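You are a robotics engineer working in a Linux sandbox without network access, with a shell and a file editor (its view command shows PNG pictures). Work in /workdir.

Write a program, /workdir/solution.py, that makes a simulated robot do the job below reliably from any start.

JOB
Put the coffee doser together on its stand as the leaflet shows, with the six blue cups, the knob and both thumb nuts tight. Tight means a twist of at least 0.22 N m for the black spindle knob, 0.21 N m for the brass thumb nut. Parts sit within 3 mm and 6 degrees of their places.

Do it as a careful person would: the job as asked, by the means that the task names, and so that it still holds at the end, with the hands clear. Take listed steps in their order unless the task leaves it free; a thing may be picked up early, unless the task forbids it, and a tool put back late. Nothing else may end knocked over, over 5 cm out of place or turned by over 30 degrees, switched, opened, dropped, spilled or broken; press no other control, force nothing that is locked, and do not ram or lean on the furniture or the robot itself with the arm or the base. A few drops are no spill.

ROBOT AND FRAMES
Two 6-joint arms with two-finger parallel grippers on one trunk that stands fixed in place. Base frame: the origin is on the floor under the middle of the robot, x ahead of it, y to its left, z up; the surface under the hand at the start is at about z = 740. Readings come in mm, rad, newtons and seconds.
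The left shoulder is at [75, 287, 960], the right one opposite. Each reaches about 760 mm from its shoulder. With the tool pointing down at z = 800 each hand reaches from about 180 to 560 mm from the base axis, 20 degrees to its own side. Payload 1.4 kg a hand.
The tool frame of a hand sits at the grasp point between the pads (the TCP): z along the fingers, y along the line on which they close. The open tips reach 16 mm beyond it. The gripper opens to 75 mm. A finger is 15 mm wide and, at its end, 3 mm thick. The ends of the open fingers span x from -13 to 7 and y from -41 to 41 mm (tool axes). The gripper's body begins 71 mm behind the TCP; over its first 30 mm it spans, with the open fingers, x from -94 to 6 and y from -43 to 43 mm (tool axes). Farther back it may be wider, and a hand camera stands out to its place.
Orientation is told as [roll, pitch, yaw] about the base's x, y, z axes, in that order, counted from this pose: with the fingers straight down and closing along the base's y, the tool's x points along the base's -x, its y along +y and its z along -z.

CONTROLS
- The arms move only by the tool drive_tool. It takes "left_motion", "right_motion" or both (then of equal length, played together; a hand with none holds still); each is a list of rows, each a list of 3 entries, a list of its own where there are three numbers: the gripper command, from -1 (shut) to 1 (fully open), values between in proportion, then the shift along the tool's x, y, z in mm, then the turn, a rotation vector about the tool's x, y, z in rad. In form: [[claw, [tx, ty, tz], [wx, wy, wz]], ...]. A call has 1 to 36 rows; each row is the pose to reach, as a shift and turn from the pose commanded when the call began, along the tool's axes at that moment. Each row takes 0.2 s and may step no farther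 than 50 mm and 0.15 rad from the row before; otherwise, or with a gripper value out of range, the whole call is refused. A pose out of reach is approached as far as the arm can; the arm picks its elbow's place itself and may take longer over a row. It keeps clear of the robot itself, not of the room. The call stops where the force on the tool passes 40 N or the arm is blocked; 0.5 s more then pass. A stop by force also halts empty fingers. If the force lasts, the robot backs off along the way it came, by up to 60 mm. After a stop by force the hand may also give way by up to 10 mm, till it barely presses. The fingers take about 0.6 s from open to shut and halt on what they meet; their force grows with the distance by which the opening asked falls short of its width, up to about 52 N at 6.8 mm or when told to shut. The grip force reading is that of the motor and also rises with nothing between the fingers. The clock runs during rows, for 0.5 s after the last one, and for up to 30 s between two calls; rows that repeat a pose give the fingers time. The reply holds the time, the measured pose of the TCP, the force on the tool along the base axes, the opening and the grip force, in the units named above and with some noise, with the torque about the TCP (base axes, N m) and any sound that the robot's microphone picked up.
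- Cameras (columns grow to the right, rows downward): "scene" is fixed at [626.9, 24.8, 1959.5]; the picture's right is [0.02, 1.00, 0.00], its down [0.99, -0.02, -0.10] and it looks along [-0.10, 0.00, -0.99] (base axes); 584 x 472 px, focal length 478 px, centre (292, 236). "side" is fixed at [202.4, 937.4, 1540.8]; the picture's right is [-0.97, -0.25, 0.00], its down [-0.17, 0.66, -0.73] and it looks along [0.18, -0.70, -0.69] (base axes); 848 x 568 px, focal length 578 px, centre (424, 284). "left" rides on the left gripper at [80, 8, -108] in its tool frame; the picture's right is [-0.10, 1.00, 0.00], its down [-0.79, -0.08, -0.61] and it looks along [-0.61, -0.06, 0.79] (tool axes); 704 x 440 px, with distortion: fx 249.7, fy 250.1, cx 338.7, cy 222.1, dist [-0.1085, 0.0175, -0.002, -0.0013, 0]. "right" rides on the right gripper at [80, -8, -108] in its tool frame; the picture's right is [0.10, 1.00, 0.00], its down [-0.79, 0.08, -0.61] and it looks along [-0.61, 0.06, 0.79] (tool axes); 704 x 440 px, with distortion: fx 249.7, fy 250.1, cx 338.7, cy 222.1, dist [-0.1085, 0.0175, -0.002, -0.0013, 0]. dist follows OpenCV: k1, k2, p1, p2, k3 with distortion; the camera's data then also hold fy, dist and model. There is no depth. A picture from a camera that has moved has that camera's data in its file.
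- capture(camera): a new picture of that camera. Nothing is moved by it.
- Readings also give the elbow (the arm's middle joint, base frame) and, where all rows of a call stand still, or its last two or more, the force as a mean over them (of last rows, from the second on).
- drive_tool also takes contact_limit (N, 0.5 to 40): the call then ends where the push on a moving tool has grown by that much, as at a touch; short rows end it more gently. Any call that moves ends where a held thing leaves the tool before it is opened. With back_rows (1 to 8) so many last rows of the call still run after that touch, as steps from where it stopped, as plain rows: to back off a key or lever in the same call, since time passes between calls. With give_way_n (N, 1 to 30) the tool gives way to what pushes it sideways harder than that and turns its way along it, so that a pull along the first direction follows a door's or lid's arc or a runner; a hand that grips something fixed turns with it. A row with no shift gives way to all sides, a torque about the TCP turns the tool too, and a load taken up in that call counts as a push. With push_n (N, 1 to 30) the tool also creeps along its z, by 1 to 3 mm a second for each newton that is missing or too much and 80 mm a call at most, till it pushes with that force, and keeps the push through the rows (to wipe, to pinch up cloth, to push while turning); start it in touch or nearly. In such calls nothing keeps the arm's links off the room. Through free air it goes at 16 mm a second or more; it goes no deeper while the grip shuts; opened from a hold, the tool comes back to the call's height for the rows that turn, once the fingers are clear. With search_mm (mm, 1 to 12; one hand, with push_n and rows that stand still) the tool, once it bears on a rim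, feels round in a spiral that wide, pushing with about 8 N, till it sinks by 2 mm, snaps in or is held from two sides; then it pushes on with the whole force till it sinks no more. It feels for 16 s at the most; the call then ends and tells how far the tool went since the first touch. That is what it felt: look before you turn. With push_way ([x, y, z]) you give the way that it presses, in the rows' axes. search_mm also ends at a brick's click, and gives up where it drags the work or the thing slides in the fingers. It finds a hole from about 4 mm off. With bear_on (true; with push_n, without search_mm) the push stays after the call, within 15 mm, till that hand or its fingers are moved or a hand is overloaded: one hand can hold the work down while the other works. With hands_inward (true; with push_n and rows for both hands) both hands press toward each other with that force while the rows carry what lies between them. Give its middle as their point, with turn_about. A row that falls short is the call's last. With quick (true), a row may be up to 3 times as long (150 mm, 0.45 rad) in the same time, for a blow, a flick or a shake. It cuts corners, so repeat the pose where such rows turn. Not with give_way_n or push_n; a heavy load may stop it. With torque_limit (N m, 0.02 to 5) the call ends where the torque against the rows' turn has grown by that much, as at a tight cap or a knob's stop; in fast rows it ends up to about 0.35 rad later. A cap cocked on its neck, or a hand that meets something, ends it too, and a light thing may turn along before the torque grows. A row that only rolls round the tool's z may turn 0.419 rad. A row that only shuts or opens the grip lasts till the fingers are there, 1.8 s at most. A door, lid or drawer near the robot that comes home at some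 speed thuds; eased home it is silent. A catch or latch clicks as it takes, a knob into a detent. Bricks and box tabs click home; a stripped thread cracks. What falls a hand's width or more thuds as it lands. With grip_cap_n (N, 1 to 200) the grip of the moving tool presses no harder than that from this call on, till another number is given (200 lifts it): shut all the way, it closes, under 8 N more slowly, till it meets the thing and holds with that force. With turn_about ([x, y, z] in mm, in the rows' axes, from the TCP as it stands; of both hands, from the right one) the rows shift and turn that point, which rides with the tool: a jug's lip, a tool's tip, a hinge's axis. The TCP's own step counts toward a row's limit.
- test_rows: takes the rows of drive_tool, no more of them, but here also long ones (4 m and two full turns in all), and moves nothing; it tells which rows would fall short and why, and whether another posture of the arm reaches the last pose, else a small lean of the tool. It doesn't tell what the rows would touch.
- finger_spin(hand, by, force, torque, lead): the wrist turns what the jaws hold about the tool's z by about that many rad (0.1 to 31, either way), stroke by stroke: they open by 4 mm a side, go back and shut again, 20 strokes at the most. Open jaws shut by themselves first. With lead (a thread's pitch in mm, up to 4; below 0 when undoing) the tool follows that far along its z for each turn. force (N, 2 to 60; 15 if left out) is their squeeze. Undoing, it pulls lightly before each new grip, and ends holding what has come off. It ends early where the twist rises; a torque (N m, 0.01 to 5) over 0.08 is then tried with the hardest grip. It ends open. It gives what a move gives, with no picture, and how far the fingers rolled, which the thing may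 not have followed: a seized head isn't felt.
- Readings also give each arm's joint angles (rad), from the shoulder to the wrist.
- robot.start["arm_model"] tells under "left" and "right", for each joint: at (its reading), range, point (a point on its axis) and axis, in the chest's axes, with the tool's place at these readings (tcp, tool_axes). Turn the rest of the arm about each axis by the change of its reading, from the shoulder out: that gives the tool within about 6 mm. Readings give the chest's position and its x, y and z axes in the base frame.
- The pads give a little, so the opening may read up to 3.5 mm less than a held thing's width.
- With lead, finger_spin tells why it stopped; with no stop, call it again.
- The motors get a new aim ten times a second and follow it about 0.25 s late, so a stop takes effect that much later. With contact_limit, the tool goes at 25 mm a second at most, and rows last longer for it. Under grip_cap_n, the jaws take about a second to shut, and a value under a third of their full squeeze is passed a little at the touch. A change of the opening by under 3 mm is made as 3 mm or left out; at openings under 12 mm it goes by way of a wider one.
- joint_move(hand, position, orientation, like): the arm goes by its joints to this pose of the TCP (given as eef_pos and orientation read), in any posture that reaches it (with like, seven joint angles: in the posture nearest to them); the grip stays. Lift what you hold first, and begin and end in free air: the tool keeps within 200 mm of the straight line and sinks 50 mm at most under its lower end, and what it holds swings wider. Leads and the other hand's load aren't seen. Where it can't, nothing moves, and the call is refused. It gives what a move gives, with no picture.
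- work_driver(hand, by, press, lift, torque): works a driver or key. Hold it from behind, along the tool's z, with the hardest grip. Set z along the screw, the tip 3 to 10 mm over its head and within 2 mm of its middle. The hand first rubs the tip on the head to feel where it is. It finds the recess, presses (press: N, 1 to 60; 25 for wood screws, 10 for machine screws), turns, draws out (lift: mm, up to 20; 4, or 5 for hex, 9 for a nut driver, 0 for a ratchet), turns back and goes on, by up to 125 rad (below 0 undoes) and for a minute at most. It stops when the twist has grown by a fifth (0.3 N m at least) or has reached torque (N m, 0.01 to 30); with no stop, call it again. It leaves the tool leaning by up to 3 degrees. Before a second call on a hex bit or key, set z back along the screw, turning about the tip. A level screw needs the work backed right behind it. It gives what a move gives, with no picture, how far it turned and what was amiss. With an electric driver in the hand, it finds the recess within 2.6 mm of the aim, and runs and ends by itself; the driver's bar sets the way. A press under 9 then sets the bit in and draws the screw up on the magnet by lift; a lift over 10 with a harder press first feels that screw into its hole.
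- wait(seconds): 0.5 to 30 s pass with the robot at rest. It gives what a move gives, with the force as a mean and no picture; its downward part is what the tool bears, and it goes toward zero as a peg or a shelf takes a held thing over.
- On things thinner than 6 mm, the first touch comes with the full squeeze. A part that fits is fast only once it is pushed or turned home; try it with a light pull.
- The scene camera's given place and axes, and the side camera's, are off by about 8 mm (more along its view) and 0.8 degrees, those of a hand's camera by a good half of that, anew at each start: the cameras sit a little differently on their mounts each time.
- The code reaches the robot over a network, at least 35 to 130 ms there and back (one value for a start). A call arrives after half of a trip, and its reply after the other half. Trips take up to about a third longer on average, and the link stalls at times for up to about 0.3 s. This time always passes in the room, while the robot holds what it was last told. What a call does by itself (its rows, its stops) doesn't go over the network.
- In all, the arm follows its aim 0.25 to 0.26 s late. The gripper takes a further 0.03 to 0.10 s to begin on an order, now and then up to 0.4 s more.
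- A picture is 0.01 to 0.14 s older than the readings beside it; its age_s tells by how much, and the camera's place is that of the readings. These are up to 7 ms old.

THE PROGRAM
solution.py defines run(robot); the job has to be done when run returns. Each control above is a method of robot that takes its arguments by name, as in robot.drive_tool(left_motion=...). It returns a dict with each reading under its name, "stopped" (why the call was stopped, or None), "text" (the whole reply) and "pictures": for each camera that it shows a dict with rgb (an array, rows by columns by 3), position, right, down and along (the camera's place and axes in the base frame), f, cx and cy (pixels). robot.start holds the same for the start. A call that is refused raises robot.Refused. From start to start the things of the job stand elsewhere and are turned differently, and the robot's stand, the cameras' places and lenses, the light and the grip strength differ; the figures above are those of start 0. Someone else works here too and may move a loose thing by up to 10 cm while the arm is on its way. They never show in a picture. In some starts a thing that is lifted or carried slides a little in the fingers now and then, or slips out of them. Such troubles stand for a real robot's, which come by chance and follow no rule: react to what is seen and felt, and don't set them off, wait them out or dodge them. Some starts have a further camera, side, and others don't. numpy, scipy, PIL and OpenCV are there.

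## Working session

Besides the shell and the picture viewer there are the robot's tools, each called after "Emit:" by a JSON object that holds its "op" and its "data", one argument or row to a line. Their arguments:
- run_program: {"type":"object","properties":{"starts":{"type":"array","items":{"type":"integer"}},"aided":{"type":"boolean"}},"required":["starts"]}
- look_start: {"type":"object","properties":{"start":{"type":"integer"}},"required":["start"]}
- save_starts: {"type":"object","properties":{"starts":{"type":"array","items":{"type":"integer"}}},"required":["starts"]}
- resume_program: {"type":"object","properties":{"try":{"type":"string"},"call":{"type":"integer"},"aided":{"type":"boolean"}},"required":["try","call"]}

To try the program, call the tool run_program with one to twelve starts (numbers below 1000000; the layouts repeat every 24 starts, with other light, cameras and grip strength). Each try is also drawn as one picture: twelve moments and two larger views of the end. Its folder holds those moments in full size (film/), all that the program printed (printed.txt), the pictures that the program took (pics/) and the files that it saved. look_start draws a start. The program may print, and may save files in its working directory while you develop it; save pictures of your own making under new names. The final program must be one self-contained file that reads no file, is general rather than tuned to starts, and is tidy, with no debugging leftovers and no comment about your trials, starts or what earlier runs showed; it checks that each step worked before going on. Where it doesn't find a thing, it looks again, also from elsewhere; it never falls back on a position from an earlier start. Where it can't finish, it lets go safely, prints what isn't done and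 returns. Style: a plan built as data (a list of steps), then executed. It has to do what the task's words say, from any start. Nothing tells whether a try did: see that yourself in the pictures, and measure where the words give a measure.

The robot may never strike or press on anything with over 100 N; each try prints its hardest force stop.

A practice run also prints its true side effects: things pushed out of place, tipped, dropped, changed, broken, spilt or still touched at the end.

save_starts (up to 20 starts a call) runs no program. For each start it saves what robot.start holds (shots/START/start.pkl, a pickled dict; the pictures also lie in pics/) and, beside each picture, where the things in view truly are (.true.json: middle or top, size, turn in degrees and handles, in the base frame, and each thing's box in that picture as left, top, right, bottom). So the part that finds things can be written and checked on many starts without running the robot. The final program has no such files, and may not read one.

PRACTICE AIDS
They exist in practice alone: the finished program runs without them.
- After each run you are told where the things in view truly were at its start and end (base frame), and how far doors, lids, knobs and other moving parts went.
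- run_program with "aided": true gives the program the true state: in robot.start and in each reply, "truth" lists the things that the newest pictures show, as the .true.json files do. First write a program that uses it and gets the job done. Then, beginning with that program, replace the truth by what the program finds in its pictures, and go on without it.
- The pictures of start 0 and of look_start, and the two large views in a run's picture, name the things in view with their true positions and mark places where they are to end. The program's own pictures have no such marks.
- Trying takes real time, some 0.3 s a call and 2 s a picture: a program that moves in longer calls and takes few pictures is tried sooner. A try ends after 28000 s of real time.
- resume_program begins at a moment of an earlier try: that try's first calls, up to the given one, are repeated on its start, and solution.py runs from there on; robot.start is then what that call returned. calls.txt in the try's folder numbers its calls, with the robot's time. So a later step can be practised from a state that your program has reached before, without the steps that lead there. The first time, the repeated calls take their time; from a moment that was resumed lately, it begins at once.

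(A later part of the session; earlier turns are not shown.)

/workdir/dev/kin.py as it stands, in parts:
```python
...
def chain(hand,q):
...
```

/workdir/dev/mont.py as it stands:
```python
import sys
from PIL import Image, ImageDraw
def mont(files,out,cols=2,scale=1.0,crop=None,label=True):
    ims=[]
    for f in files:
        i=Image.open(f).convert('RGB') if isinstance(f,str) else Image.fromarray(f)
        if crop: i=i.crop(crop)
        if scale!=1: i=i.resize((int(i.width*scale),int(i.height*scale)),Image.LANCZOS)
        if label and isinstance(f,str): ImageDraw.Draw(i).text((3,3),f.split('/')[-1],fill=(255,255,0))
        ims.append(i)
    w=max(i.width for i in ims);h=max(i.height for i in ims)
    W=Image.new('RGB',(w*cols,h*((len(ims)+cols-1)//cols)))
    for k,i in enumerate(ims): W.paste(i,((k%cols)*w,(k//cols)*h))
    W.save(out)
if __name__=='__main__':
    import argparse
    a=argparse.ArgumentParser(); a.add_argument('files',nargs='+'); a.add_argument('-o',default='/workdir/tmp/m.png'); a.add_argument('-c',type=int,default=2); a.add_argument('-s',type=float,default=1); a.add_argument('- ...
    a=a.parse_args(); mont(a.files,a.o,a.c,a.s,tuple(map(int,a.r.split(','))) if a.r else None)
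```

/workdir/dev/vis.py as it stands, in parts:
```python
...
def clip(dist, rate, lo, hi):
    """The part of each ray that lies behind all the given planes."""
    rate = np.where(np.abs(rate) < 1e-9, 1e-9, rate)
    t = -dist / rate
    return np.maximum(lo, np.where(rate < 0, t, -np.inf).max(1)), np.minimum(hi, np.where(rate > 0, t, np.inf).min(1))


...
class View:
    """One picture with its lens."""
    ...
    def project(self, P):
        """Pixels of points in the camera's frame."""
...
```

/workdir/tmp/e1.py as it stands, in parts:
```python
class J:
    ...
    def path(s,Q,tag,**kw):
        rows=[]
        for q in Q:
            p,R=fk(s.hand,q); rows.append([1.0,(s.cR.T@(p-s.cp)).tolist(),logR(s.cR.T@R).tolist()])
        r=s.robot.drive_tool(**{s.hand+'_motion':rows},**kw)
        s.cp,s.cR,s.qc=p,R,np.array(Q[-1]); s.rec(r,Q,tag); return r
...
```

```bash
cd /workdir; cat > tmp/a1.py <<'E'
import sys;sys.path.insert(0,'dev')
from kin import *
import pickle
np.set_printoptions(precision=1,suppress=True,linewidth=200)
D=pickle.load(open('runs/008_start0/j.pkl','rb'))
def jac(h,q):
    p,R,P,A=chain(h,q); return np.vstack([np.cross(A,p-P).T/1000,A.T])
for h in D:
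    E=[];T=[]
    prev=None
    for l in D[h]:
        e=(l['Q'][-1]-l['qr'])*1e3; tau=jac(h,l['q']).T@l['F']
        E.append(e);T.append(tau)
        if h=='left' and l['tag']!='back':
            d=np.sign(l['Q'][-1]-prev['Q'][-1]) if prev else np.zeros(6)
            print('%-5s'%l['tag'],''.join('+' if x>0 else '-' for x in d),e, (l['q']-l['qr'])*1e3)
        prev=l
    E=np.array(E);T=np.array(T)
    for j in range(6):
        A=np.c_[E[:,j]/1e3,np.ones(len(E))];x=np.linalg.lstsq(A,T[:,j],rcond=None)[0];print(h,j,'K %.1f c %.2f res %.3f'%(x[0],x[1],(A@x-T[:,j]).std()))
E
python3 tmp/a1.py
```

```text
sync  ------ [ -3.  -16.3  11.7  -7.9  -5.2  -7. ] [ 0.3 -2.1  0.5 -0.8  0.5  0.8]
far   ++--++ [  3.5   5.9  -1.3 -10.5   4.4   1.4] [-0.9  0.3 -1.   0.3 -0.1 -1.1]
fast  ++--++ [  3.3  15.1 -10.8 -13.2   4.9   7. ] [-0.  -0.2 -0.1  0.9  0.8 -0.3]
slow  --+--- [ -6.6 -19.4  11.4 -10.1  -9.1  -9. ] [-0.3 -0.4  1.4 -1.3  0.1 -1.5]
fast  +--+-- [  7.7 -22.5 -12.7  11.8  -9.1  -3.1] [ 1.  -0.5 -1.2  1.3 -0.3  0.5]
slow  --+++- [ -1.8 -13.9   4.2  11.7   8.3  -3.5] [ 0.9  1.4 -0.2 -0.6  0.3 -0.6]
fast  ++-+++ [  2.3  15.5 -18.6  17.5   6.8   8.9] [-1.   0.6 -0.5 -0.5 -0.3  0.2]
slow  +----- [  0.8 -19.7 -12.3  -3.8  -9.4 -10.1] [-0.7 -0.1  0.5  0.3 -1.  -0.3]
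fast  -+---+ [ -2.   10.6  -1.  -12.5  -2.7   6.4] [-0.5 -0.1  1.7 -2.1  0.1 -1.5]
creep -+---+ [ -0.   12.6  -3.  -14.5  -4.7  10.4] [ 1.4  0.1  0.9 -1.5  0.5  1.2]
creep -+---+ [ -2.   12.6  -3.  -16.5  -6.7  12.4] [ 1.3 -1.4  2.7 -1.7  0.5  1.2]
creep -+---+ [-3.  14.6 -7.  -4.5 -3.7 10.4] [-0.8  0.7 -2.2  1.1 -0.1 -0.3]
creep -+---+ [-5.  13.6 -7.  -8.5 -5.7 11.4] [-1.   1.  -1.2  0.8  0.3 -0.6]
creep -+---+ [ -5.    9.6  -7.  -10.5  -7.7  13.4] [-0.4  1.1 -1.1 -0.4 -1.4 -0.1]
slow  +-+-++ [  7.5 -15.1   9.7 -13.7  11.3   7.1] [-0.8 -0.8  3.2 -1.8 -0.5 -1.2]
creep +-+-++ [  5.5 -17.1  11.7 -15.7  11.3   8.1] [-0.9 -0.6  2.6 -1.4 -1.6 -0.6]
creep +-+-++ [  4.5 -14.1  10.7 -11.7  10.3   5.1] [ 0.2  0.6 -1.1  1.1  1.3  1.6]
creep +-+-++ [  4.5 -16.1  10.7 -12.7  10.3   5.1] [ 0.1 -0.1 -0.9  0.6 -0.7 -0.6]
creep +-+-++ [  4.5 -16.1  12.7 -14.7  10.3   5.1] [ 0.1  0.   1.  -1.4 -2.8 -0.8]
creep +-+-++ [  5.5 -18.1  14.7 -16.7  12.3   7.1] [-0.9 -0.4  1.6 -1.6 -2.7 -0.8]
far   --++-- [ -9.4 -15.8  14.4   6.1 -12.8 -10.2] [-0.1 -0.2 -0.6  1.1 -0.2  1.1]
fast  -++--- [-11.7  14.7   7.1  -8.7 -13.5 -18. ] [ 0.2 -1.5  0.2 -0.5 -0.8 -0.6]
slow  --+++- [ -4.2 -12.9   3.2   8.4   9.1  -7.1] [ 0.8 -1.6  0.8 -1.3 -1.4  1. ]
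fast  -++-++ [-7.  23.9 -1.4 -9.6  4.   2.5] [-0.2 -1.2  1.2 -1.6 -0.8 -0.7]
slow  +++-+- [  3.1  11.7   2.2  -7.1   6.6 -10.7] [-0.2  1.4 -0.7 -1.8 -1.5 -1.1]
fast  +----- [  7.3 -14.2  -7.6  -7.1  -4.4  -3.7] [ 1.5  1.1 -2.4  1.   2.2  0.3]
slow  -+---- [ -4.5   7.3  -3.7 -17.7  -8.3  -6.9] [-0.1  1.5 -2.   1.6 -0.8 -1. ]
fast  -+++-+ [-7.7 12.5  0.6 10.5 -5.3  2.3] [-0.9 -0.8  0.8 -0.2 -0.6 -1.2]
creep -+++-+ [-7.7 11.5  0.6  9.5 -7.3  4.3] [ 0.8  1.  -1.9  0.6  1.6  1.3]
creep -+++-+ [-9.7  9.5  2.6  7.5 -9.3  0.3] [ 0.4 -0.4 -2.1  1.3  1.4  1.7]
creep -+++-+ [-2.7  6.5  4.6  4.5 -4.3  2.3] [ 1.  -2.   0.4 -0.8 -0.3 -0.8]
creep -+++-+ [-4.7  8.5  5.6  6.5 -6.3  4.3] [ 1.1 -0.8  0.7 -1.4  0.2  1.3]
creep -+++-+ [-6.7 10.5  5.6  4.5 -8.3  6.3] [ 0.7  0.   1.1 -1.6  0.7  0.8]
slow  ++-++- [  1.5   8.1  -9.5   7.    7.7 -12.2] [ 0.3  2.7 -1.7  1.2  0.6  0.2]
creep ++-++- [  1.5   8.1 -10.5   6.    7.7 -10.2] [-0.2  0.9 -0.6 -1.1 -0.2 -1.2]
creep ++-++- [  3.5   6.1  -8.5   8.    9.7 -12.2] [-0.  -0.6  1.3 -1.5 -0.2 -1. ]
creep ++-++- [  5.5   7.1 -10.5   8.   11.7  -7.2] [-0.  -0.2  0.3 -1.8 -0.9  1. ]
creep ++-++- [ 2.5  9.1 -9.5  8.   4.7 -7.2] [ 0.9  1.3 -1.8  1.1 -1.2 -0.1]
creep ++-++- [  2.5  11.1 -11.5  10.    6.7  -9.2] [-1.1  1.6 -2.5  1.6 -1.2 -0. ]
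far   ++---+ [  0.3  20.3 -27.1   0.9  -4.1   6. ] [-0.6  0.5 -0.6  1.4  1.1  1.6]
fast  -----+ [ -5.5 -31.1  -5.5  -7.7  -8.4  10. ] [ 0.2 -0.6  1.4 -2.   2.2  0.9]
slow  -----+ [ -6.6 -14.3  -7.9  -0.9 -10.9   8.6] [-0.7 -1.1  1.2 -0.1 -2.1 -1.2]
fast  +-+-++ [  2.7 -13.1  -5.8  -0.6   4.9   8.4] [-0.8  0.7  0.5  0.9 -1.8 -2.5]
slow  --+-+- [ -6.9 -15.1  -1.7  -1.5   7.9  -7.4] [-0.2 -0.4 -0.1 -1.7 -0.  -1.1]
fast  +-++-+ [ -5.  -18.2   0.7  10.3 -16.6  -0.3] [ 0.2 -1.2  1.3 -2.2 -1.4  0.3]
slow  -+---- [ -8.    5.7   1.3 -14.5 -12.  -13. ] [ 1.2 -0.1 -0.4 -0.8  1.8  0. ]
fast  +----+ [  6.9 -31.7  18.6 -28.4  -4.    8.7] [ 0.2 -0.9  1.2 -1.1 -0.8 -0.8]
creep +----+ [  6.9 -21.7  13.6 -13.4  -3.    8.7] [-0.6 -1.1  1.3 -1.8 -1.  -1.2]
creep +----+ [  5.9 -23.7  13.6 -15.4  -5.    5.7] [ 1.6  0.1  0.4 -0.2  1.6 -0.3]
creep +----+ [  5.9 -18.7   5.6  -8.4  -3.    9.7] [-0.1  0.4 -1.6 -0.2  0.5  1.7]
creep +----+ [  3.9 -20.7   3.6  -8.4  -5.    6.7] [ 0.3 -0.2  1.  -2.2  1.2  0.7]
creep +----+ [  4.9 -19.7   1.6  -5.4  -4.    6.7] [ 0.4 -2.   2.4 -2.8 -0.4 -0.2]
slow  --++-- [-6.5 -8.7 -7.  11.6 -8.5 -4.5] [-0.9  1.2 -2.   1.9 -1.4 -0.7]
creep --++-- [ -6.5 -10.7  -5.   13.6  -8.5  -6.5] [-0.6  0.6 -0.9  1.4  0.9 -0.5]
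creep --++-- [ -4.5 -12.7  -3.    2.6  -7.5  -3.5] [ 1.5  0.5 -0.9  0.6  1.7  1.3]
creep --++-- [ -5.5 -14.7  -1.    4.6  -7.5  -5.5] [ 0.1  0.1  0.4 -2.3  1.9 -0.4]
creep --++-- [ -5.5 -16.7  -0.    8.6  -7.5  -5.5] [-0.6 -1.   0.5 -0.2  2.  -0.3]
creep --++-- [ -5.5 -11.7  -2.   10.6  -9.5  -7.5] [ 1.9 -0.5  2.3 -1.5  2.3  0.1]
far   +-++++ [  6.2 -11.8   1.1  17.4   4.8   9.1] [ 0.1 -1.3  0.3 -1.5  0.1 -0.9]
fast  +---++ [  5.2  -9.7  -2.3 -12.3   4.8   3.8] [-0.2 -0.5  0.2 -0.2  0.7  0.8]
slow  ++-++- [  3.8  15.1 -12.5   7.8   7.3 -11.1] [ 0.1 -0.3 -0.5 -0.4 -0.6  0.1]
fast  -+++-- [-5.3  5.7  6.3  9.3 -9.1 -5.1] [-1.4 -1.1 -0.4 -0.4 -0.   0.6]
slow  -++--- [-11.2   9.7   4.5  -1.6 -11.  -14.5] [ 0.2 -0.2  0.7  1.   0.9  1.2]
fast  +--++- [  1.5  -3.4 -14.    8.4   5.3  -9.9] [-0.7  0.9 -0.7  0.3  0.4  0.3]
slow  -+-+-+ [ -9.6  13.5 -13.6   7.7 -12.2   0.9] [-0.3 -0.1  1.4 -1.4 -0.7 -0.3]
fast  ++---+ [ -3.5   6.1  -5.  -10.2  -8.6  -2.5] [ 0.2 -1.4  1.5 -2.4  0.5 -0.8]
creep ++---+ [ -1.5   8.1  -7.  -10.2 -10.6  -0.5] [ 0.3 -0.6  0.6 -0.2  0.5 -0.7]
creep ++---+ [ -4.5   9.1  -9.   -9.2 -12.6  -1.5] [-0.3  0.1 -0.2 -0.2  0.6 -0.3]
creep ++---+ [-2.5 11.1 -9.  -7.2 -7.6  0.5] [-0.5  0.7  0.6  1.2  0.7 -0.5]
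creep ++---+ [-2.5  9.1 -9.  -7.2 -9.6  2.5] [ 0.  -0.8  1.4 -0.1  0.8  0. ]
creep ++---+ [ -0.5   9.1  -8.   -9.2 -11.6   4.5] [ 0.9 -1.5  1.2 -0.2  0.9  0.9]
slow  ------ [ -6.4 -10.   -7.7  -7.3 -10.5 -10.3] [-1.1  0.2  2.  -2.1 -1.7  0.9]
creep ------ [ -8.4 -12.   -9.7  -9.3 -12.5  -7.3] [-0.7 -0.1  0.4 -1.3 -1.5 -0.8]
creep ------ [ -7.4 -11.   -6.7  -9.3  -5.5  -9.3] [-0.4 -0.5  0.5 -0.2  0.9 -0.4]
creep ------ [ -5.4 -13.   -4.7  -9.3  -7.5  -9.3] [-0.3  0.3  0.3  0.1  1.2 -0.3]
creep ------ [ -5.4 -13.   -6.7  -8.3  -9.5  -6.3] [ 0.4 -0.   1.1 -1.4 -0.5 -0.6]
creep ------ [ -6.4 -15.   -7.7 -10.3 -11.5  -8.3] [-1.2  1.  -1.  -0.3 -0.5 -1.2]
far   ---++- [-3.6 -4.8 -5.5  2.9 -5.2 -3.6] [-0.2  0.3  0.8 -0.7 -0.4 -0.2]
left 0 K -20.6 c -0.03 res 0.243
left 1 K -0.8 c 0.14 res 0.440
left 2 K -76.1 c -0.04 res 0.675
left 3 K 3.8 c -0.01 res 0.734
left 4 K 0.8 c 0.01 res 0.111
left 5 K -4.3 c -0.01 res 0.043
right 0 K -29.3 c 0.04 res 0.258
right 1 K -4.4 c 0.03 res 0.496
right 2 K -74.2 c -0.14 res 0.681
right 3 K 0.2 c -0.01 res 0.655
right 4 K -2.9 c -0.00 res 0.113
right 5 K -3.8 c 0.00 res 0.038
```

```bash
cd /workdir; mkdir -p src; cat > src/a_geometry.py <<'E'
"""Puts the coffee doser together on its stand.

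Parts are found by matching edge and colour models to the pictures.  Each arm is calibrated against the stand with
its own camera.  PLAN lists the leaflet's steps; `run` carries them out one by one and checks each of them.
Lengths are in mm and angles in rad.  A pose is a 4 x 4 matrix; a twist is a shift and a rotation vector.
"""
from collections import namedtuple
from itertools import product

import cv2
import numpy as np
from scipy.spatial import ConvexHull
from scipy.spatial.transform import Rotation

TABLE = 740.0
DEG = np.pi / 180
UP = np.array([0.0, 0.0, 1.0])


# ---------------------------------------------------------------- poses

def norm(v):
    return np.linalg.norm(v, axis=-1)


def unit(v):
    return np.asarray(v, float) / (norm(v)[..., None] + 1e-12)


def wrap(angle, period=2 * np.pi):
    return (angle + period / 2) % period - period / 2


def shift(x=0.0, y=0.0, z=0.0):
    T = np.tile(np.eye(4), np.broadcast(x, y, z).shape + (1, 1))
    T[..., 0, 3], T[..., 1, 3], T[..., 2, 3] = x, y, z
    return T


def turn(axis, angle):
    """A turn about the x, y or z axis (0, 1 or 2)."""
    T = np.tile(np.eye(4), np.shape(angle) + (1, 1))
    i, j = (axis + 1) % 3, (axis + 2) % 3
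    T[..., i, i] = T[..., j, j] = np.cos(angle)
    T[..., j, i] = np.sin(angle)
    T[..., i, j] = -np.sin(angle)
    return T


def upright(x, y, z, yaw=0.0):
    return shift(x, y, z) @ turn(2, yaw)


def frame(position, axes):
    T = shift(*position)
    T[:3, :3] = axes
    return T


def inv(T):
    return np.linalg.inv(T)


def apply(T, points):
    return np.asarray(points, float) @ np.swapaxes(T[..., :3, :3], -1, -2) + T[..., None, :3, 3]


def origin(T):
    return T[..., :3, 3]


def yaw_of(T):
    return np.arctan2(T[..., 1, 0] - T[..., 0, 1], T[..., 0, 0] + T[..., 1, 1])


def tilt_of(T):
    return np.arccos(np.clip(T[..., 2, 2], -1, 1))


def twisted(T, twist):
    """The pose shifted, and turned about its own origin, along the outer axes."""
    twist = np.asarray(twist, float)
    R = Rotation.from_rotvec(twist[..., 3:].reshape(-1, 3)).as_matrix().reshape(twist.shape[:-1] + (3, 3))
    out = np.tile(np.eye(4), np.broadcast_shapes(T.shape[:-2], twist.shape[:-1]) + (1, 1))
    out[..., :3, :3], out[..., :3, 3] = R @ T[..., :3, :3], origin(T) + twist[..., :3]
    return out


def between(A, B):
    """The twist that takes pose A to pose B."""
    R = B[..., :3, :3] @ np.swapaxes(A[..., :3, :3], -1, -2)
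    w = Rotation.from_matrix(R.reshape(-1, 3, 3)).as_rotvec().reshape(R.shape[:-2] + (3,))
    return np.concatenate([origin(B) - origin(A), w], -1)


def spread(*sigmas):
    return np.diag(np.square(np.array(sigmas, float)) + 1e-12)


# ---------------------------------------------------------------- kinematics

SIDE = {'left': 1.0, 'right': -1.0}
DOWN = np.diag([-1.0, 1.0, -1.0, 1.0])
JOINT_LOW = np.array([-2.583, -1.535, 0.30, -1.535, 0.035, -2.059])
JOINT_HIGH = np.array([3.019, 2.059, 3.054, 1.535, 3.106, 2.059])
UPPER_ARM, FOREARM, FOREARM_BEND, WRIST = 264.0, np.hypot(245, 60), np.arctan2(60, 245), 74.0
TOOL = DOWN @ shift(44, 0, 166.3)


def shoulder(side):
    return np.array([60.0, 300.0 * side, 960.0])


def chain(side, q):
    """The tool's pose, and a point on and the direction of each joint's axis."""
    q, quarter = np.moveaxis(np.asarray(q, float), -1, 0), np.pi / 2
    T1 = shift(*shoulder(side)) @ turn(2, -side * q[0])
    T2 = T1 @ shift(x=20) @ turn(1, q[1])
    T3 = T2 @ shift(z=UPPER_ARM) @ turn(1, q[2] - quarter)
    T4 = T3 @ shift(245, 0, 60) @ turn(1, q[3] - quarter)
    T5 = T4 @ shift(z=-WRIST) @ turn(0, side * (q[4] - quarter))
    T6 = T5 @ turn(2, side * q[5])
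    points = np.stack([origin(T) for T in (T1, T2, T3, T4, T5, T6)], -2)
    axes = [-side * T1[..., :3, 2], T2[..., :3, 1], T3[..., :3, 1], T4[..., :3, 1], side * T5[..., :3, 0],
            side * T6[..., :3, 2]]
    return T6 @ TOOL, points, np.stack(axes, -2)


def jacobian(side, q, point):
    _, points, axes = chain(side, q)
    return np.swapaxes(np.concatenate([np.cross(axes, point[..., None, :] - points), axes], -1), -1, -2)


def solve_joints(side, T):
    """Joint angles for a tool pose; where it is too far away, the elbow's angle comes out below its range."""
    T = T @ inv(TOOL)
    x, y, z = np.moveaxis(origin(T) - shoulder(side), -1, 0)
    azimuth = np.arctan2(y, x)
    M = turn(2, -azimuth) @ T
    pitch = np.arctan2(M[..., 0, 2], M[..., 2, 2])
    r, z = np.hypot(x, y) - 20 + WRIST * np.sin(pitch), z + WRIST * np.cos(pitch)
    c = np.clip((r * r + z * z - UPPER_ARM ** 2 - FOREARM ** 2) / (2 * UPPER_ARM * FOREARM), -1, 1)
    q2 = np.arctan2(r, z) - np.arctan2(FOREARM * np.sqrt(1 - c * c), UPPER_ARM + FOREARM * c)
    q3 = np.arccos(c) + FOREARM_BEND
    q5 = np.pi / 2 - side * np.arcsin(np.clip(M[..., 1, 2], -1, 1))
    q6 = side * np.arctan2(M[..., 1, 0], M[..., 1, 1])
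    return np.stack([-side * azimuth, q2, q3, pitch - q2 - q3 + np.pi, q5, q6], -1)


def joint_margin(q):
    return np.minimum(q - JOINT_LOW, JOINT_HIGH - q).min(-1)


def pointing(yaw, lean):
    """The tool's axes when it faces along `yaw` with the fingers leaning outward from straight down."""
    return turn(2, yaw) @ turn(1, -np.asarray(lean, float)) @ DOWN
E
cat > src/b_solids.py <<'E'


# ---------------------------------------------------------------- solids

def segment(a, b, step):
    a, b = np.asarray(a, float), np.asarray(b, float)
    n = max(2, int(norm(b - a) / step + 0.37))
    return a + (np.arange(n)[:, None] + 0.5) / n * (b - a), np.tile(unit(b - a), (n, 1))


def ring(radius, n=6, start=0.0):
    a = start + np.arange(n) * 2 * np.pi / n
    return radius * np.c_[np.cos(a), np.sin(a)]


def box(x0, x1, y0, y1):
    return [(x0, y0), (x1, y0), (x1, y1), (x0, y1)]


def clip_rays(distance, rate, near=0.0, far=1.0):
    """The stretch of each ray that lies behind all of some planes."""
    rate = np.where(np.abs(rate) < 1e-9, 1e-9, rate)
    t = -distance / rate
    return (np.maximum(near, np.where(rate < 0, t, -np.inf).max(1)),
            np.minimum(far, np.where(rate > 0, t, np.inf).min(1)))


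class Round:
    """A cylinder or cone along z with through holes.  `show` names the edges that show: bottom, top, sides."""

    def __init__(self, z0, z1, r0, r1=None, at=(0, 0), holes=(), show='bts'):
        self.z0, self.z1, self.r0, self.r1 = z0, z1, r0, r0 if r1 is None else r1
        self.at, self.holes, self.show = np.array(at, float), holes, show
        self.slope = (self.r1 - r0) / (z1 - z0)
        self.reach = norm(self.at) + max(r0, self.r1)

    def radius(self, z):
        return self.r0 + self.slope * (z - self.z0)

    def edges(self, eye, step):
        out = []
        for key, z in (('b', self.z0), ('t', self.z1)):
            if key in self.show:
                u = ring(1, max(12, int(2 * np.pi * self.radius(z) / step + 0.37)))
                out.append((np.c_[self.at + self.radius(z) * u, np.full(len(u), z)], np.c_[-u[:, 1], u[:, 0], 0 * u[:, 0]]))
        d = eye[:2] - self.at
        k = self.radius(eye[2]) / (norm(d) + 1e-9)
        if 's' in self.show and abs(k) < 1:
            for a in np.arctan2(d[1], d[0]) + np.arccos(k) * np.array([1, -1]):
                u = np.array([np.cos(a), np.sin(a)])
                out.append(segment([*(self.at + self.r0 * u), self.z0], [*(self.at + self.r1 * u), self.z1], step))
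        return out + [e for hole in self.holes for e in hole.edges(eye, step)]

    def sideways(self, P):
        return norm(P[..., :2] - self.at) - self.radius(np.clip(P[..., 2], self.z0, self.z1))

    def distance(self, P):
        side, high = self.sideways(P), np.maximum(self.z0 - P[..., 2], P[..., 2] - self.z1)
        return np.hypot(np.maximum(side, 0), np.maximum(high, 0)) + np.minimum(np.maximum(side, high), 0)

    def stretch(self, P, D, near, far, skin):
        r, dr = self.radius(P[:, 2]) - skin, self.slope * D[:, 2]
        p, d = P[:, :2] - self.at, D[:, :2]
        a = np.maximum((d * d).sum(1) - dr * dr, 1e-6)
        b, c = (p * d).sum(1) - r * dr, (p * p).sum(1) - r * r
        root = np.sqrt(np.maximum(b * b - a * c, 0))
        return np.maximum(near, (-b - root) / a), np.minimum(far, (-b + root) / a)

    def blocks(self, P, D, skin=0.3):
        """Which of the rays from P to P + D pass through the solid."""
        near, far = clip_rays(np.c_[self.z0 - P[:, 2], P[:, 2] - self.z1] + skin, np.c_[-D[:, 2], D[:, 2]])
        near, far = self.stretch(P, D, near, far, skin)
        hit = near < far
        i = np.flatnonzero(hit)
        for hole in self.holes if len(i) else ():
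            enters, leaves = (hole.sideways(P[i] + t[i, None] * D[i]) < skin for t in (near, far))
            hit[i[enters & leaves]] = False
        return hit


class Prism(Round):
    """A convex outline, counter-clockwise, raised along z."""

    def __init__(self, z0, z1, corners, holes=(), show='bts'):
        self.z0, self.z1, self.corners, self.holes, self.show = z0, z1, np.array(corners, float), holes, show
        along = unit(np.roll(self.corners, -1, 0) - self.corners)
        self.normals = np.c_[along[:, 1], -along[:, 0]]
        self.offsets = (self.normals * self.corners).sum(1)
        self.reach = norm(self.corners).max()

    def edges(self, eye, step):
        out = []
        for a, b in zip(self.corners, np.roll(self.corners, -1, 0)):
            out += [segment([*a, z], [*b, z], step) for key, z in (('b', self.z0), ('t', self.z1)) if key in self.show]
            if 's' in self.show:
                out.append(segment([*a, self.z0], [*a, self.z1], step))
        return out + [e for hole in self.holes for e in hole.edges(eye, step)]

    def sideways(self, P):
        return (P[..., :2] @ self.normals.T - self.offsets).max(-1)

    def stretch(self, P, D, near, far, skin):
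        return clip_rays(P[:, :2] @ self.normals.T - self.offsets + skin, D[:, :2] @ self.normals.T, near, far)


class Hull:
    """The convex hull of some points."""

    def __init__(self, points):
        hull = ConvexHull(np.array(points, float))
        self.planes, self.facets = hull.equations, hull.points[hull.simplices]

    def blocks(self, P, D, skin=-0.5):
        near, far = clip_rays(P @ self.planes[:, :3].T + self.planes[:, 3] + skin, D @ self.planes[:, :3].T)
        return near < far

    def surface(self, step):
        points = []
        for a, b, c in self.facets:
            n = int(max(norm(b - a), norm(c - a), norm(c - b)) / step * 1.5) + 1
            points += [a + (i * (b - a) + j * (c - a)) / n for i in range(n + 1) for j in range(n + 1 - i)]
        points = np.vstack([self.facets.reshape(-1, 3), points])
        return points[np.unique(np.round(points / step), axis=0, return_index=True)[1]]


def hidden(solids, P, eye):
    hit = np.zeros(len(P), bool)
    for solid in solids:
        hit |= solid.blocks(P, eye - P)
    return hit


def outline(solids, eye, step):
    """Points on the edges that are seen from `eye`, and the edges' directions there."""
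    P, T = (np.vstack(a) for a in zip(*[e for solid in solids for e in solid.edges(eye, step)]))
    seen = ~hidden(solids, P, eye)
    return P[seen], T[seen]
E
python3 - <<'E'
import json,glob
for n in ('white wear plate','cup rotor','gold top disc','hopper bridge'):
    o=[]
    for s in range(24):
        for f in glob.glob(f'/workdir/shots/{s}/pics/*.true.json'):
            t=[t for t in json.load(open(f))['things'] if t['name']==n]
            if t: o.append(int(t[0]['yaw']));break
    print(n,o)
print({t['name']:t['size'] for t in json.load(open('/workdir/shots/0/pics/000_scene.true.json'))['things']})
E
python3 dev/mont.py runs/003_start0/pics/0{10,12,15,17}_left.png -o tmp/m.png -c 2 -s 1.4
```

```text
white wear plate [-70, 179, -74, -71, -76, -70, -70, -45, -70, -70, -77, -70, -70, -86, 164, -54, -70, -70, -72, -75, -70, -70, -70, -70]
cup rotor [-76, -96, -94, -84, -82, -85, -78, -78, -92, 164, -78, -81, -96, 180, -82, -80, -83, -167, -83, -89, -76, -85, -78, -153]
gold top disc [-85, -99, -104, -93, -89, -94, -89, -96, -85, -92, -87, -89, 86, -105, 2, -93, -93, -92, -99, -85, -95, 88, -92, -94]
hopper bridge [3, 0, 2, 1, 0, 2, 0, 0, 0, -176, -6, 5, -2, -4, 1, 0, -1, 0, 1, 0, 0, -2, -1, -2]
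{'white wear plate': [156.0, 156.0, 22.0], 'cup rotor': [148.0, 148.0, 36.0], 'blue dosing cup': [33.0, 33.0, 44.0], 'gold top disc': [148.0, 148.0, 24.0], 'black spacer': [22.0, 22.0, 45.0], 'hopper bridge': [228.0, 46.0, 12.0], 'clear hopper': [81.0, 81.0, 84.0], 'hopper lid': [84.0, 84.0, 31.0], 'black spindle knob': [41.0, 41.0, 22.0], 'brass thumb nut': [28.0, 28.0, 15.0]}
```

View /workdir/tmp/m.png

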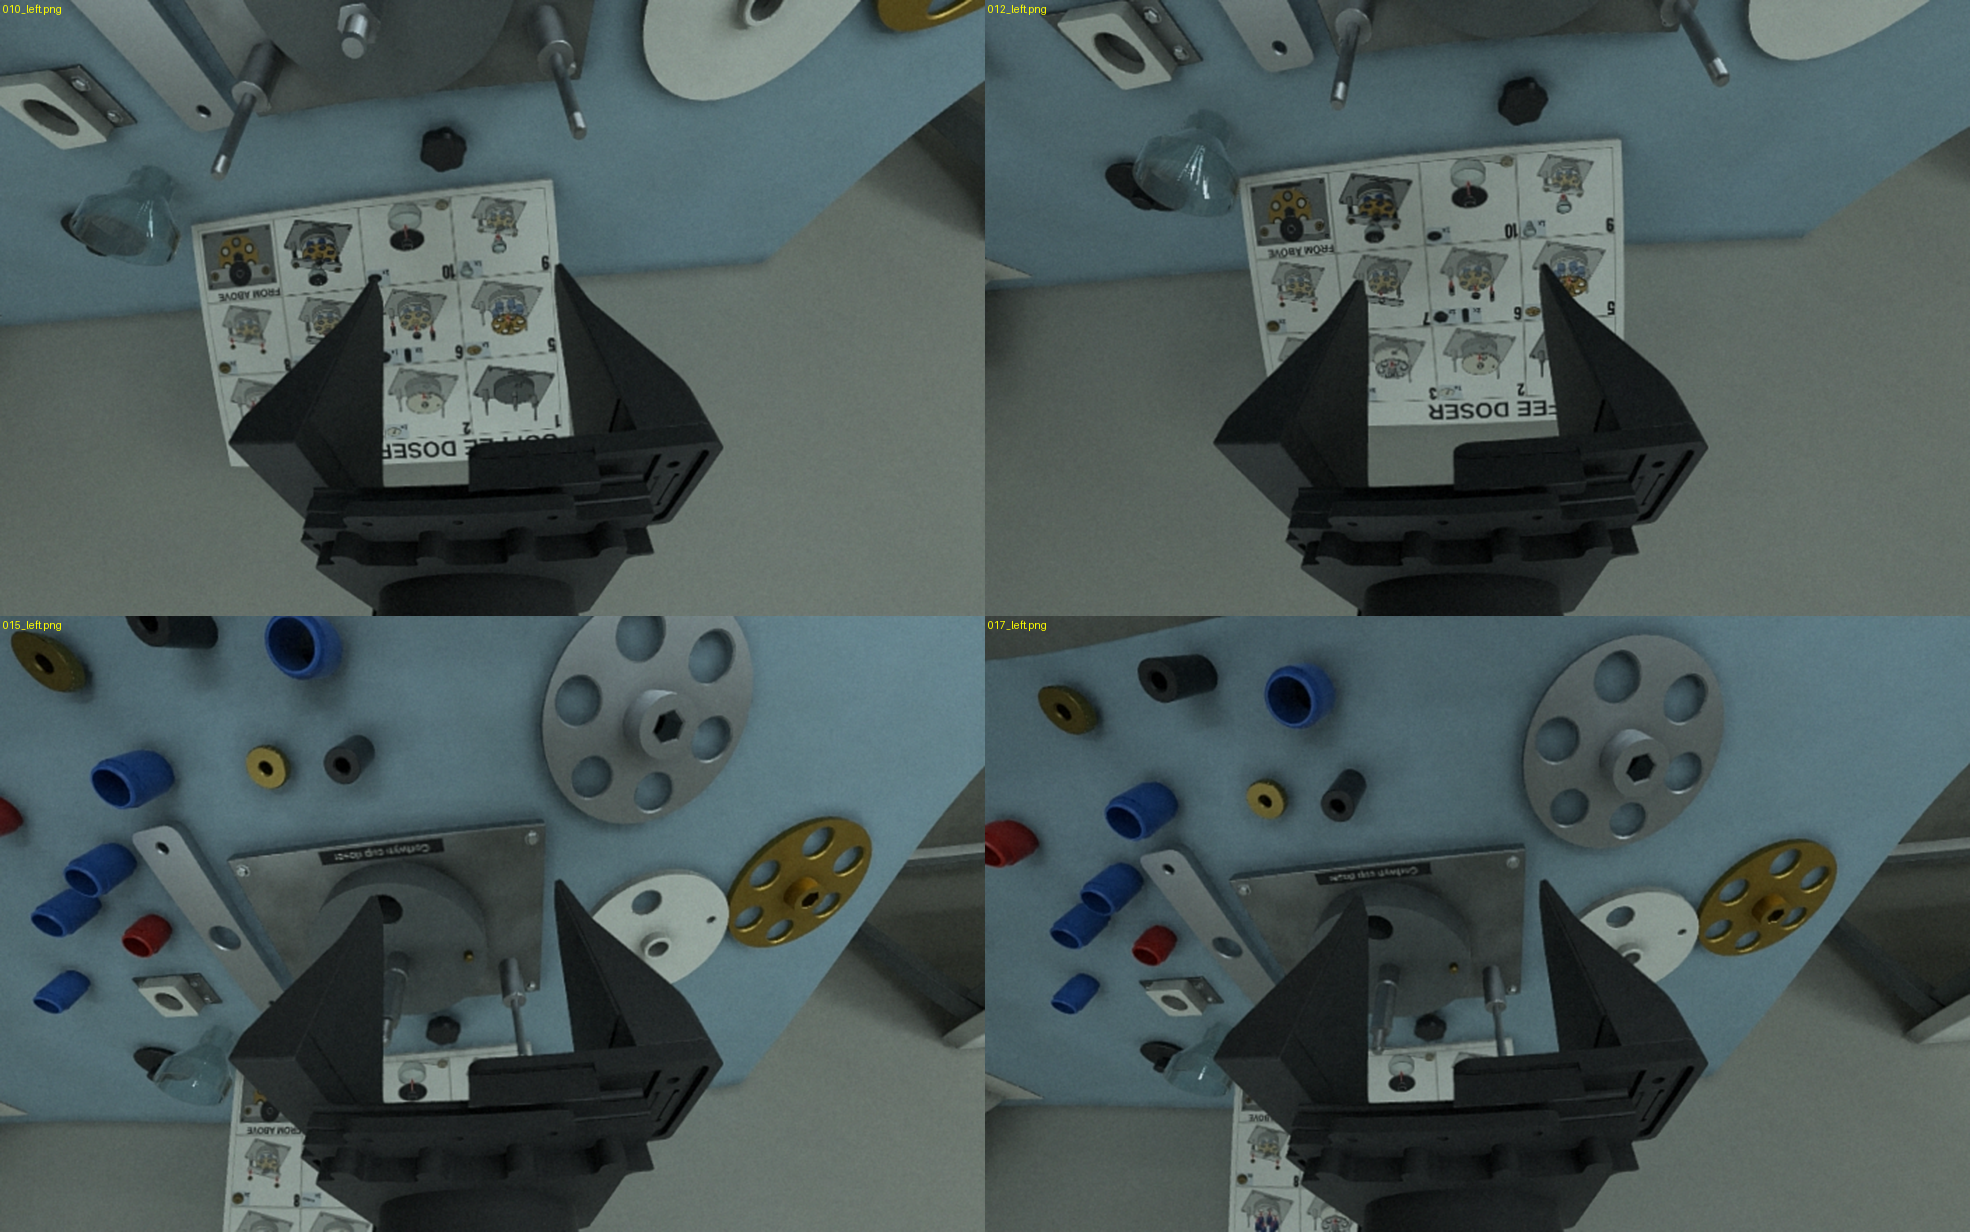

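```bash
cd /workdir; cat > tmp/h1.py <<'E'
import sys;sys.path.insert(0,'dev')
from ba import *
from mont import mont
np.set_printoptions(precision=2,suppress=True,linewidth=170)
L=pickle.load(open('runs/004_start0/log.pkl','rb'));L7=pickle.load(open('runs/007_start0/log.pkl','rb'))
poses,objs,dim=pickle.load(open('tmp/ba3.pkl','rb'))
print([(i,(L[i] if i<100 else L7[i-100])['cam']) for i,T in poses])
print([(n,T[:3,3].round(1).tolist()) for n,T in objs])
ims=[]
for i,T in poses:
    if i in(100,104,108,109): 
        im=cv2.resize((255*(L7[i-100]['pic']['rgb']/255.)**.7).astype(np.uint8),None,fx=1.4,fy=1.4,interpolation=cv2.INTER_CUBIC);ims.append(im)
mont(ims,'tmp/m.png')
import matplotlib
E
python3 tmp/h1.py 2>&1 | grep -v matplotlib; cat > tmp/h2.py <<'E'
import pickle,json,numpy as np,cv2
np.set_printoptions(precision=2,suppress=True,linewidth=170)
S={}
cv=np.full((900,1800,3),255,np.uint8)
col={'white wear plate':(150,150,150),'cup rotor':(200,0,200),'blue dosing cup':(255,0,0),'gold top disc':(0,160,220),'black spacer':(0,0,0),'hopper bridge':(0,160,0),'clear hopper':(200,200,0),'hopper lid':(0,0,120),'black spindle knob':(90,0,90),'brass thumb nut':(0,0,255)}
for s in range(24):
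    d=pickle.load(open(f'shots/{s}/start.pkl','rb'));p=d['pictures']['scene'];im=cv2.GaussianBlur(p['rgb'].astype(np.float32),(0,0),.7)
    A=np.array([p['right'],p['down'],p['along']])
    def px(P):
        c=(np.array(P,float)-p['position'])@A.T;return c[...,:2]/c[...,2:]*p['f']+[p['cx'],p['cy']]
    g=px(np.stack(np.meshgrid(np.arange(300,700,10),np.arange(-550,550,10),[740]),-1).reshape(-1,3)).astype(int)
    g=g[(g[:,0]>0)&(g[:,0]<584)&(g[:,1]>0)&(g[:,1]<472)]
    c=im[g[:,1],g[:,0]];tb=np.median(c[c[:,2]>1.15*c[:,0]],0);print(s,tb,'dist' in p,end=' | ')
    Lg=np.log(im+8)-np.log(tb+8)
    def put(v,c):
        lum=v.mean(-1);a=v[...,2]-v[...,0];b=v[...,1]-(v[...,0]+v[...,2])/2
        for l,x,y in zip(lum,a,b):
            cv2.circle(cv,(int(500+x*250),int(300-l*280)),1,c,-1);cv2.circle(cv,(int(1400+x*250),int(450-y*600)),1,c,-1)
    put(Lg[g[::40,1],g[::40,0]],(200,255,200))
    for t in json.load(open(f'shots/{s}/pics/000_scene.true.json'))['things']:
        l,tp,r,b=t['box'];w,h=r-l,b-tp
        v=Lg[tp+int(h*.35):b-int(h*.35),l+int(w*.35):r-int(w*.35)].reshape(-1,3)
        if len(v): put(v[np.random.randint(len(v),size=12)],col[t['name']])
for x in np.arange(-2,1.6,.5):
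    cv2.line(cv,(int(500+x*250),0),(int(500+x*250),900),(220,220,220));cv2.putText(cv,'%.1f'%x,(int(500+x*250),20),0,.5,0);cv2.putText(cv,'%.1f'%x,(int(1400+x*250),20),0,.5,0)
    cv2.line(cv,(0,int(300-x*280)),(900,int(300-x*280)),(220,220,220));cv2.putText(cv,'%.1f'%x,(0,int(300-x*280)),0,.5,0)
    cv2.line(cv,(900,int(450-x*120)),(1800,int(450-x*120)),(220,220,220));cv2.putText(cv,'%.1f'%(x/5),(900,int(450-x*120)),0,.5,0)
cv2.imwrite('tmp/c.png',cv)
E
python3 tmp/h2.py
```

```text
[(0, 'left'), (5, 'left'), (6, 'left'), (7, 'left'), (8, 'left'), (10, 'left'), (11, 'left'), (12, 'left'), (13, 'left'), (14, 'left'), (15, 'left'), (16, 'left'), (17, 'left'), (18, 'left'), (19, 'left'), (20, 'left'), (21, 'left'), (22, 'left'), (23, 'left'), (24, 'right'), (25, 'right'), (26, 'right'), (27, 'right'), (28, 'right'), (29, 'right'), (32, 'right'), (33, 'right'), (9, 'left'), (30, 'right'), (31, 'right'), (100, 'right'), (101, 'right'), (102, 'right'), (103, 'right'), (104, 'right'), (105, 'right'), (107, 'right'), (108, 'right'), (109, 'right'), (110, 'right'), (111, 'right'), (112, 'right'), (113, 'left'), (114, 'left')]
[('nut', [359.4, 91.5, 740.0]), ('plate', [557.9, 400.2, 740.0]), ('rotor', [356.6, 356.2, 740.0]), ('cup', [296.4, 145.8, 740.0]), ('cup', [548.6, -259.9, 740.0]), ('cup', [447.0, -152.7, 740.0]), ('cup', [349.4, -2.7, 740.0]), ('cup', [411.5, -82.2, 740.0]), ('cup', [438.9, -345.9, 740.0]), ('disc', [513.1, 546.4, 740.0]), ('spacer', [359.9, 155.2, 740.0]), ('spacer', [274.8, 75.2, 740.0]), ('bridge', [502.1, -20.4, 740.0]), ('hopper', [659.4, -123.6, 740.0]), ('lid', [724.9, -262.6, 740.0]), ('knob', [666.4, 170.1, 740.0]), ('nut', [279.2, -23.1, 740.0]), ('stand', [518.0, 155.1, 740.0])]
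Traceback (most recent call last):
  File "/workdir/tmp/h1.py", line 14, in <module>
0 [79.44 92.61 94.94] False | 1 [100.04 116.97 123.92] False | 2 [105.47 126.44 126.95] False | Traceback (most recent call last):
  File "/workdir/tmp/h2.py", line 21, in <module>
    l,tp,r,b=t['box'];w,h=r-l,b-tp
             ~^^^^^^^
KeyError: 'box'
```

View /workdir/tmp/m.png

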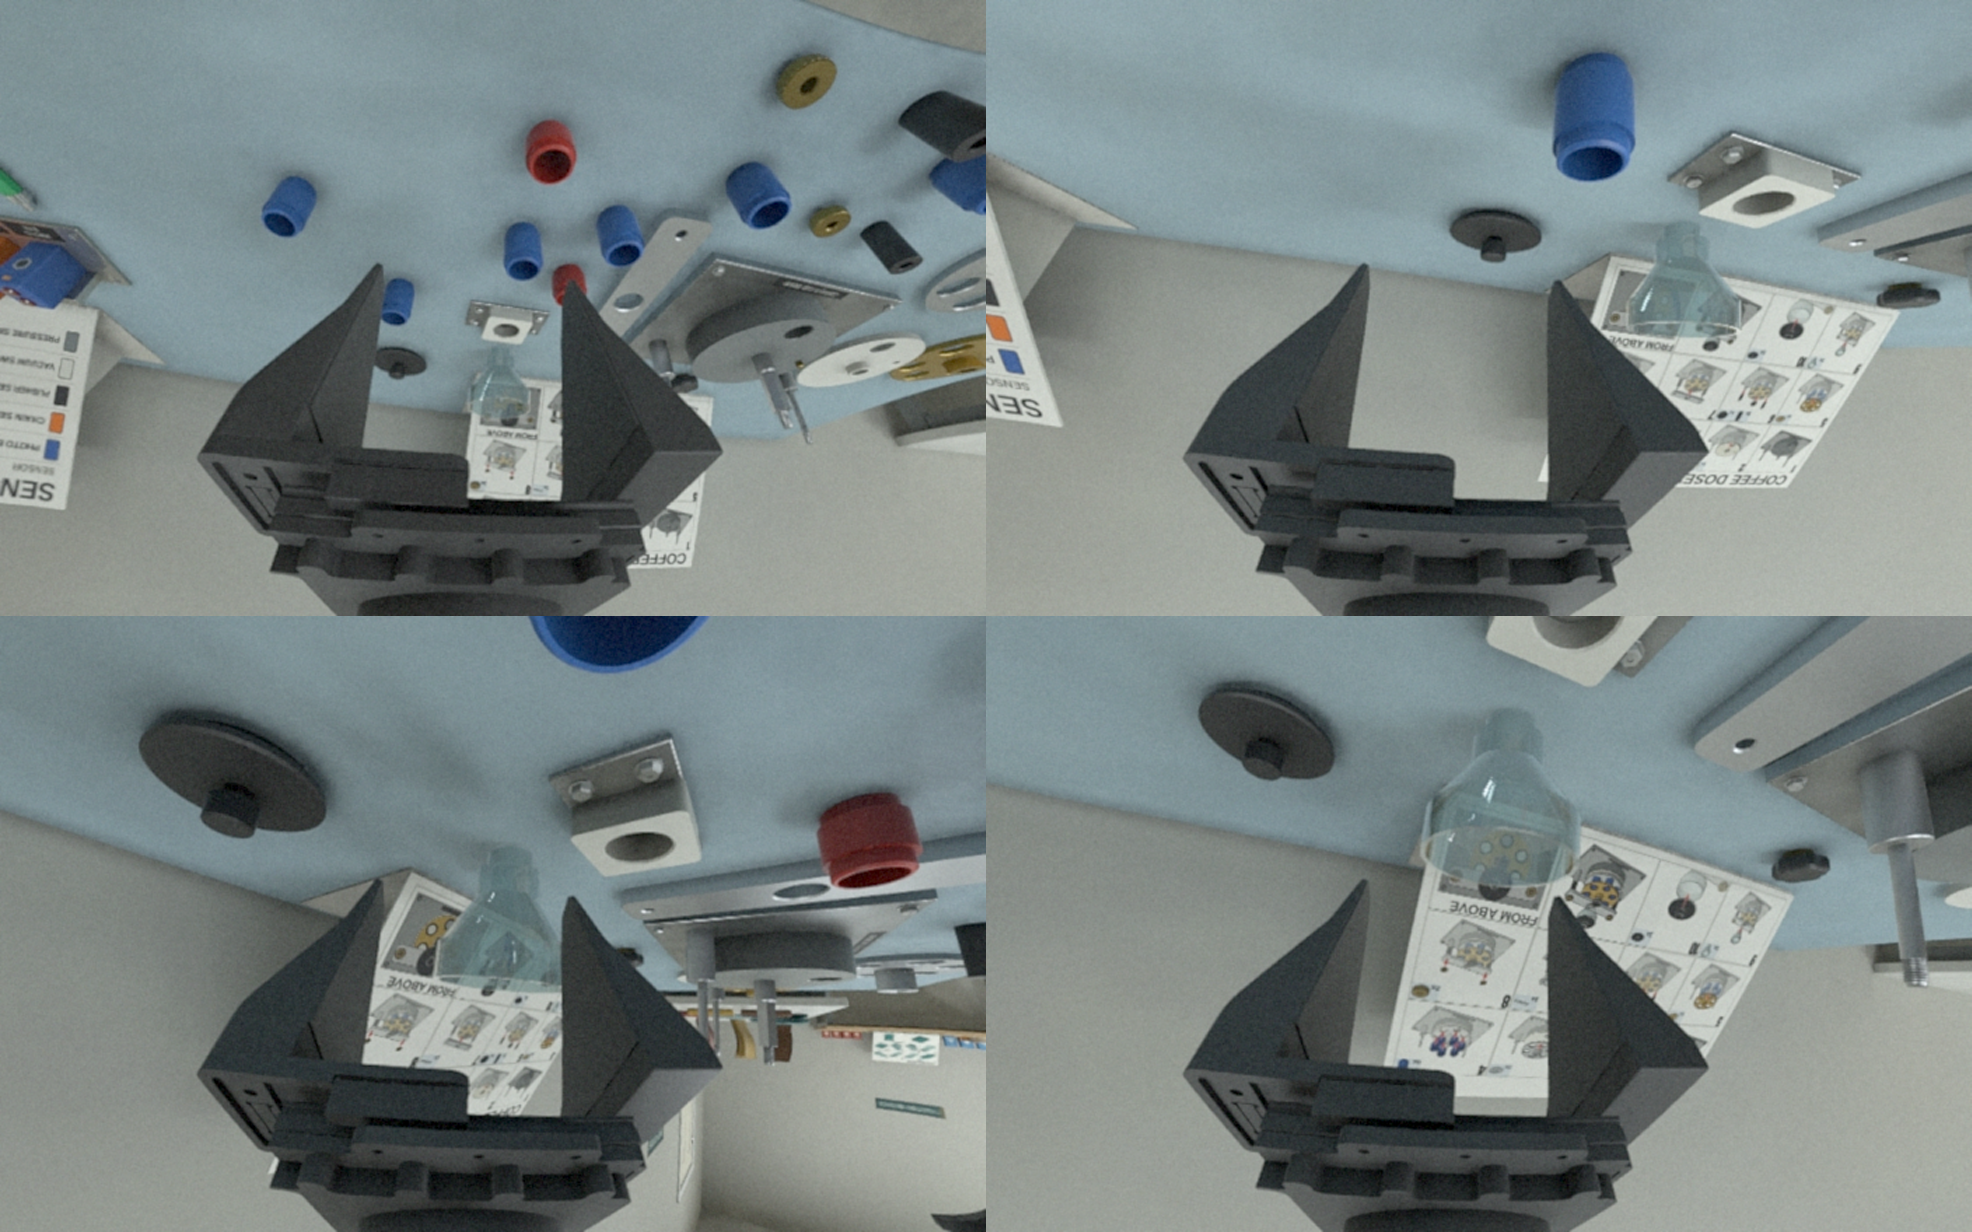

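View /workdir/tmp/c.png

```text
The path /workdir/tmp/c.png does not exist. Please provide a valid path.
```

```bash
cd /workdir; cat > tmp/h1.py <<'E'
import sys;sys.path.insert(0,'dev')
from ba import *
from scipy.optimize import least_squares
np.set_printoptions(precision=1,suppress=True,linewidth=170)
L7=pickle.load(open('runs/007_start0/log.pkl','rb'))
poses,objs,dim=pickle.load(open('tmp/ba3.pkl','rb'));poses=dict(poses)
off={100:(0,0),104:(986,0),108:(0,616),109:(986,616)}
def tri(obs,z=None,x0=(600,-100,760)):
    def res(x):
        P=np.array([x[0],x[1],x[2] if z is None else z]);o=[]
        for i,u,v in obs:
            V=View(L7[i-100]['pic']);o+=list(V.project(apply(inv(poses[i]),P))-(np.array([u,v])-off[i])/1.4)
        return o
    r=least_squares(res,x0);return r.x[:2],r.x[2] if z is None else z,np.abs(r.fun).max().round(1)
print('holder plate',tri([(104,1668,178)],743),tri([(104,1733,133),(108,671,740)]),tri([(104,1861,176)],743))
print('block',tri([(104,1698,205),(108,570,843)]),tri([(104,1836,192),(108,702,867)]),tri([(104,1765,226),(108,604,878),(109,1598,688)]),'hole',tri([(104,1766,200),(108,641,848),(100,507,329)]))
print('leaflet',tri([(104,1612,256),(108,413,868)],x0=(720,-100,740)),tri([(104,1897,311),(109,1793,891)],x0=(720,300,740)),tri([(104,1787,486),(100,686,565)],x0=(900,300,1000)))
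print('red top',tri([(108,873,876),(100,570,291)]),tri([(100,551,160)],772))
d=pickle.load(open('shots/0/start.pkl','rb'))['pictures']
def res(x,obs):
    o=[]
    for c,u,v in obs:
        V=View(d[c]);o+=list(V.project(apply(inv(V.pose),x))-[u,v])
    return o
for obs in([('scene',229,325),('side',322,187)],[('scene',397,321),('side',244,302)],[('scene',211,415),('side',248,71)],[('scene',427,410),('side',133,177)]): print(least_squares(res,[700,0,800],args=(obs,)).x)
E
python3 tmp/h1.py; sed -i "s/        l,tp,r,b=t\['box'\]/        if 'box' not in t: continue\n        l,tp,r,b=t['box']/" tmp/h2.py; python3 tmp/h2.py
```

```text
holder plate (array([ 600.8, -182. ]), 743, np.float64(0.0)) (array([ 553.8, -180.1]), np.float64(743.0629861024361), np.float64(0.4)) (array([553.7, -88.6]), 743, np.float64(0.0))
block (array([ 604.4, -155. ]), np.float64(757.9075921804648), np.float64(4.7)) (array([ 552.8, -111.7]), np.float64(761.7880443570891), np.float64(3.6)) (array([ 602.7, -106.6]), np.float64(758.9744421081848), np.float64(2.6)) hole (array([ 576.8, -133.3]), np.float64(758.5236790156134), np.float64(1.1))
leaflet (array([ 726.6, -146. ]), np.float64(746.8386728244801), np.float64(1.6)) (array([701.6, 227.5]), np.float64(756.0795403316018), np.float64(0.6)) (array([857.7, 260.2]), np.float64(1001.7597917025139), np.float64(0.7))
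red top (array([484.5, -93.6]), np.float64(771.8696756949405), np.float64(3.8)) (array([ 355.4, -159.6]), 772, np.float64(0.0))
[ 728.2 -129.7  758.9]
[721.7 283.1 770.7]
[ 868.9 -132.3 1025.4]
[ 868.   278.2 1018.4]
0 [79.44 92.61 94.94] False | 1 [100.04 116.97 123.92] False | 2 [105.47 126.44 126.95] False | 3 [49.36 62.74 86.48] False | 4 [63.   76.5  87.46] False | 5 [103.42 121.24 121.11] False | 6 [44.25 65.96 91.55] False | 7 [41.33 56.83 77.36] False | 8 [103.67 116.19 119.99] False | 9 [ 88.3  104.4  102.75] False | 10 [61.43 73.75 86.85] False | 11 [ 97.14 109.35 112.55] False | 12 [84.94 99.33 98.57] False | 13 [60.05 71.27 82.25] False | 14 [78.28 94.57 94.83] False | 15 [80.78 99.07 98.82] False | 16 [ 87.48 100.99 103.9 ] False | 17 [ 97.93 111.99 115.38] False | 18 [52.8  69.52 94.43] False | 19 [ 82.61 102.69 130.14] False | 20 [36.55 48.41 66.67] False | 21 [79.92 94.38 98.62] False | 22 [53.02 68.47 91.47] False | 23 [ 98.99 112.45 115.68] False | 
```

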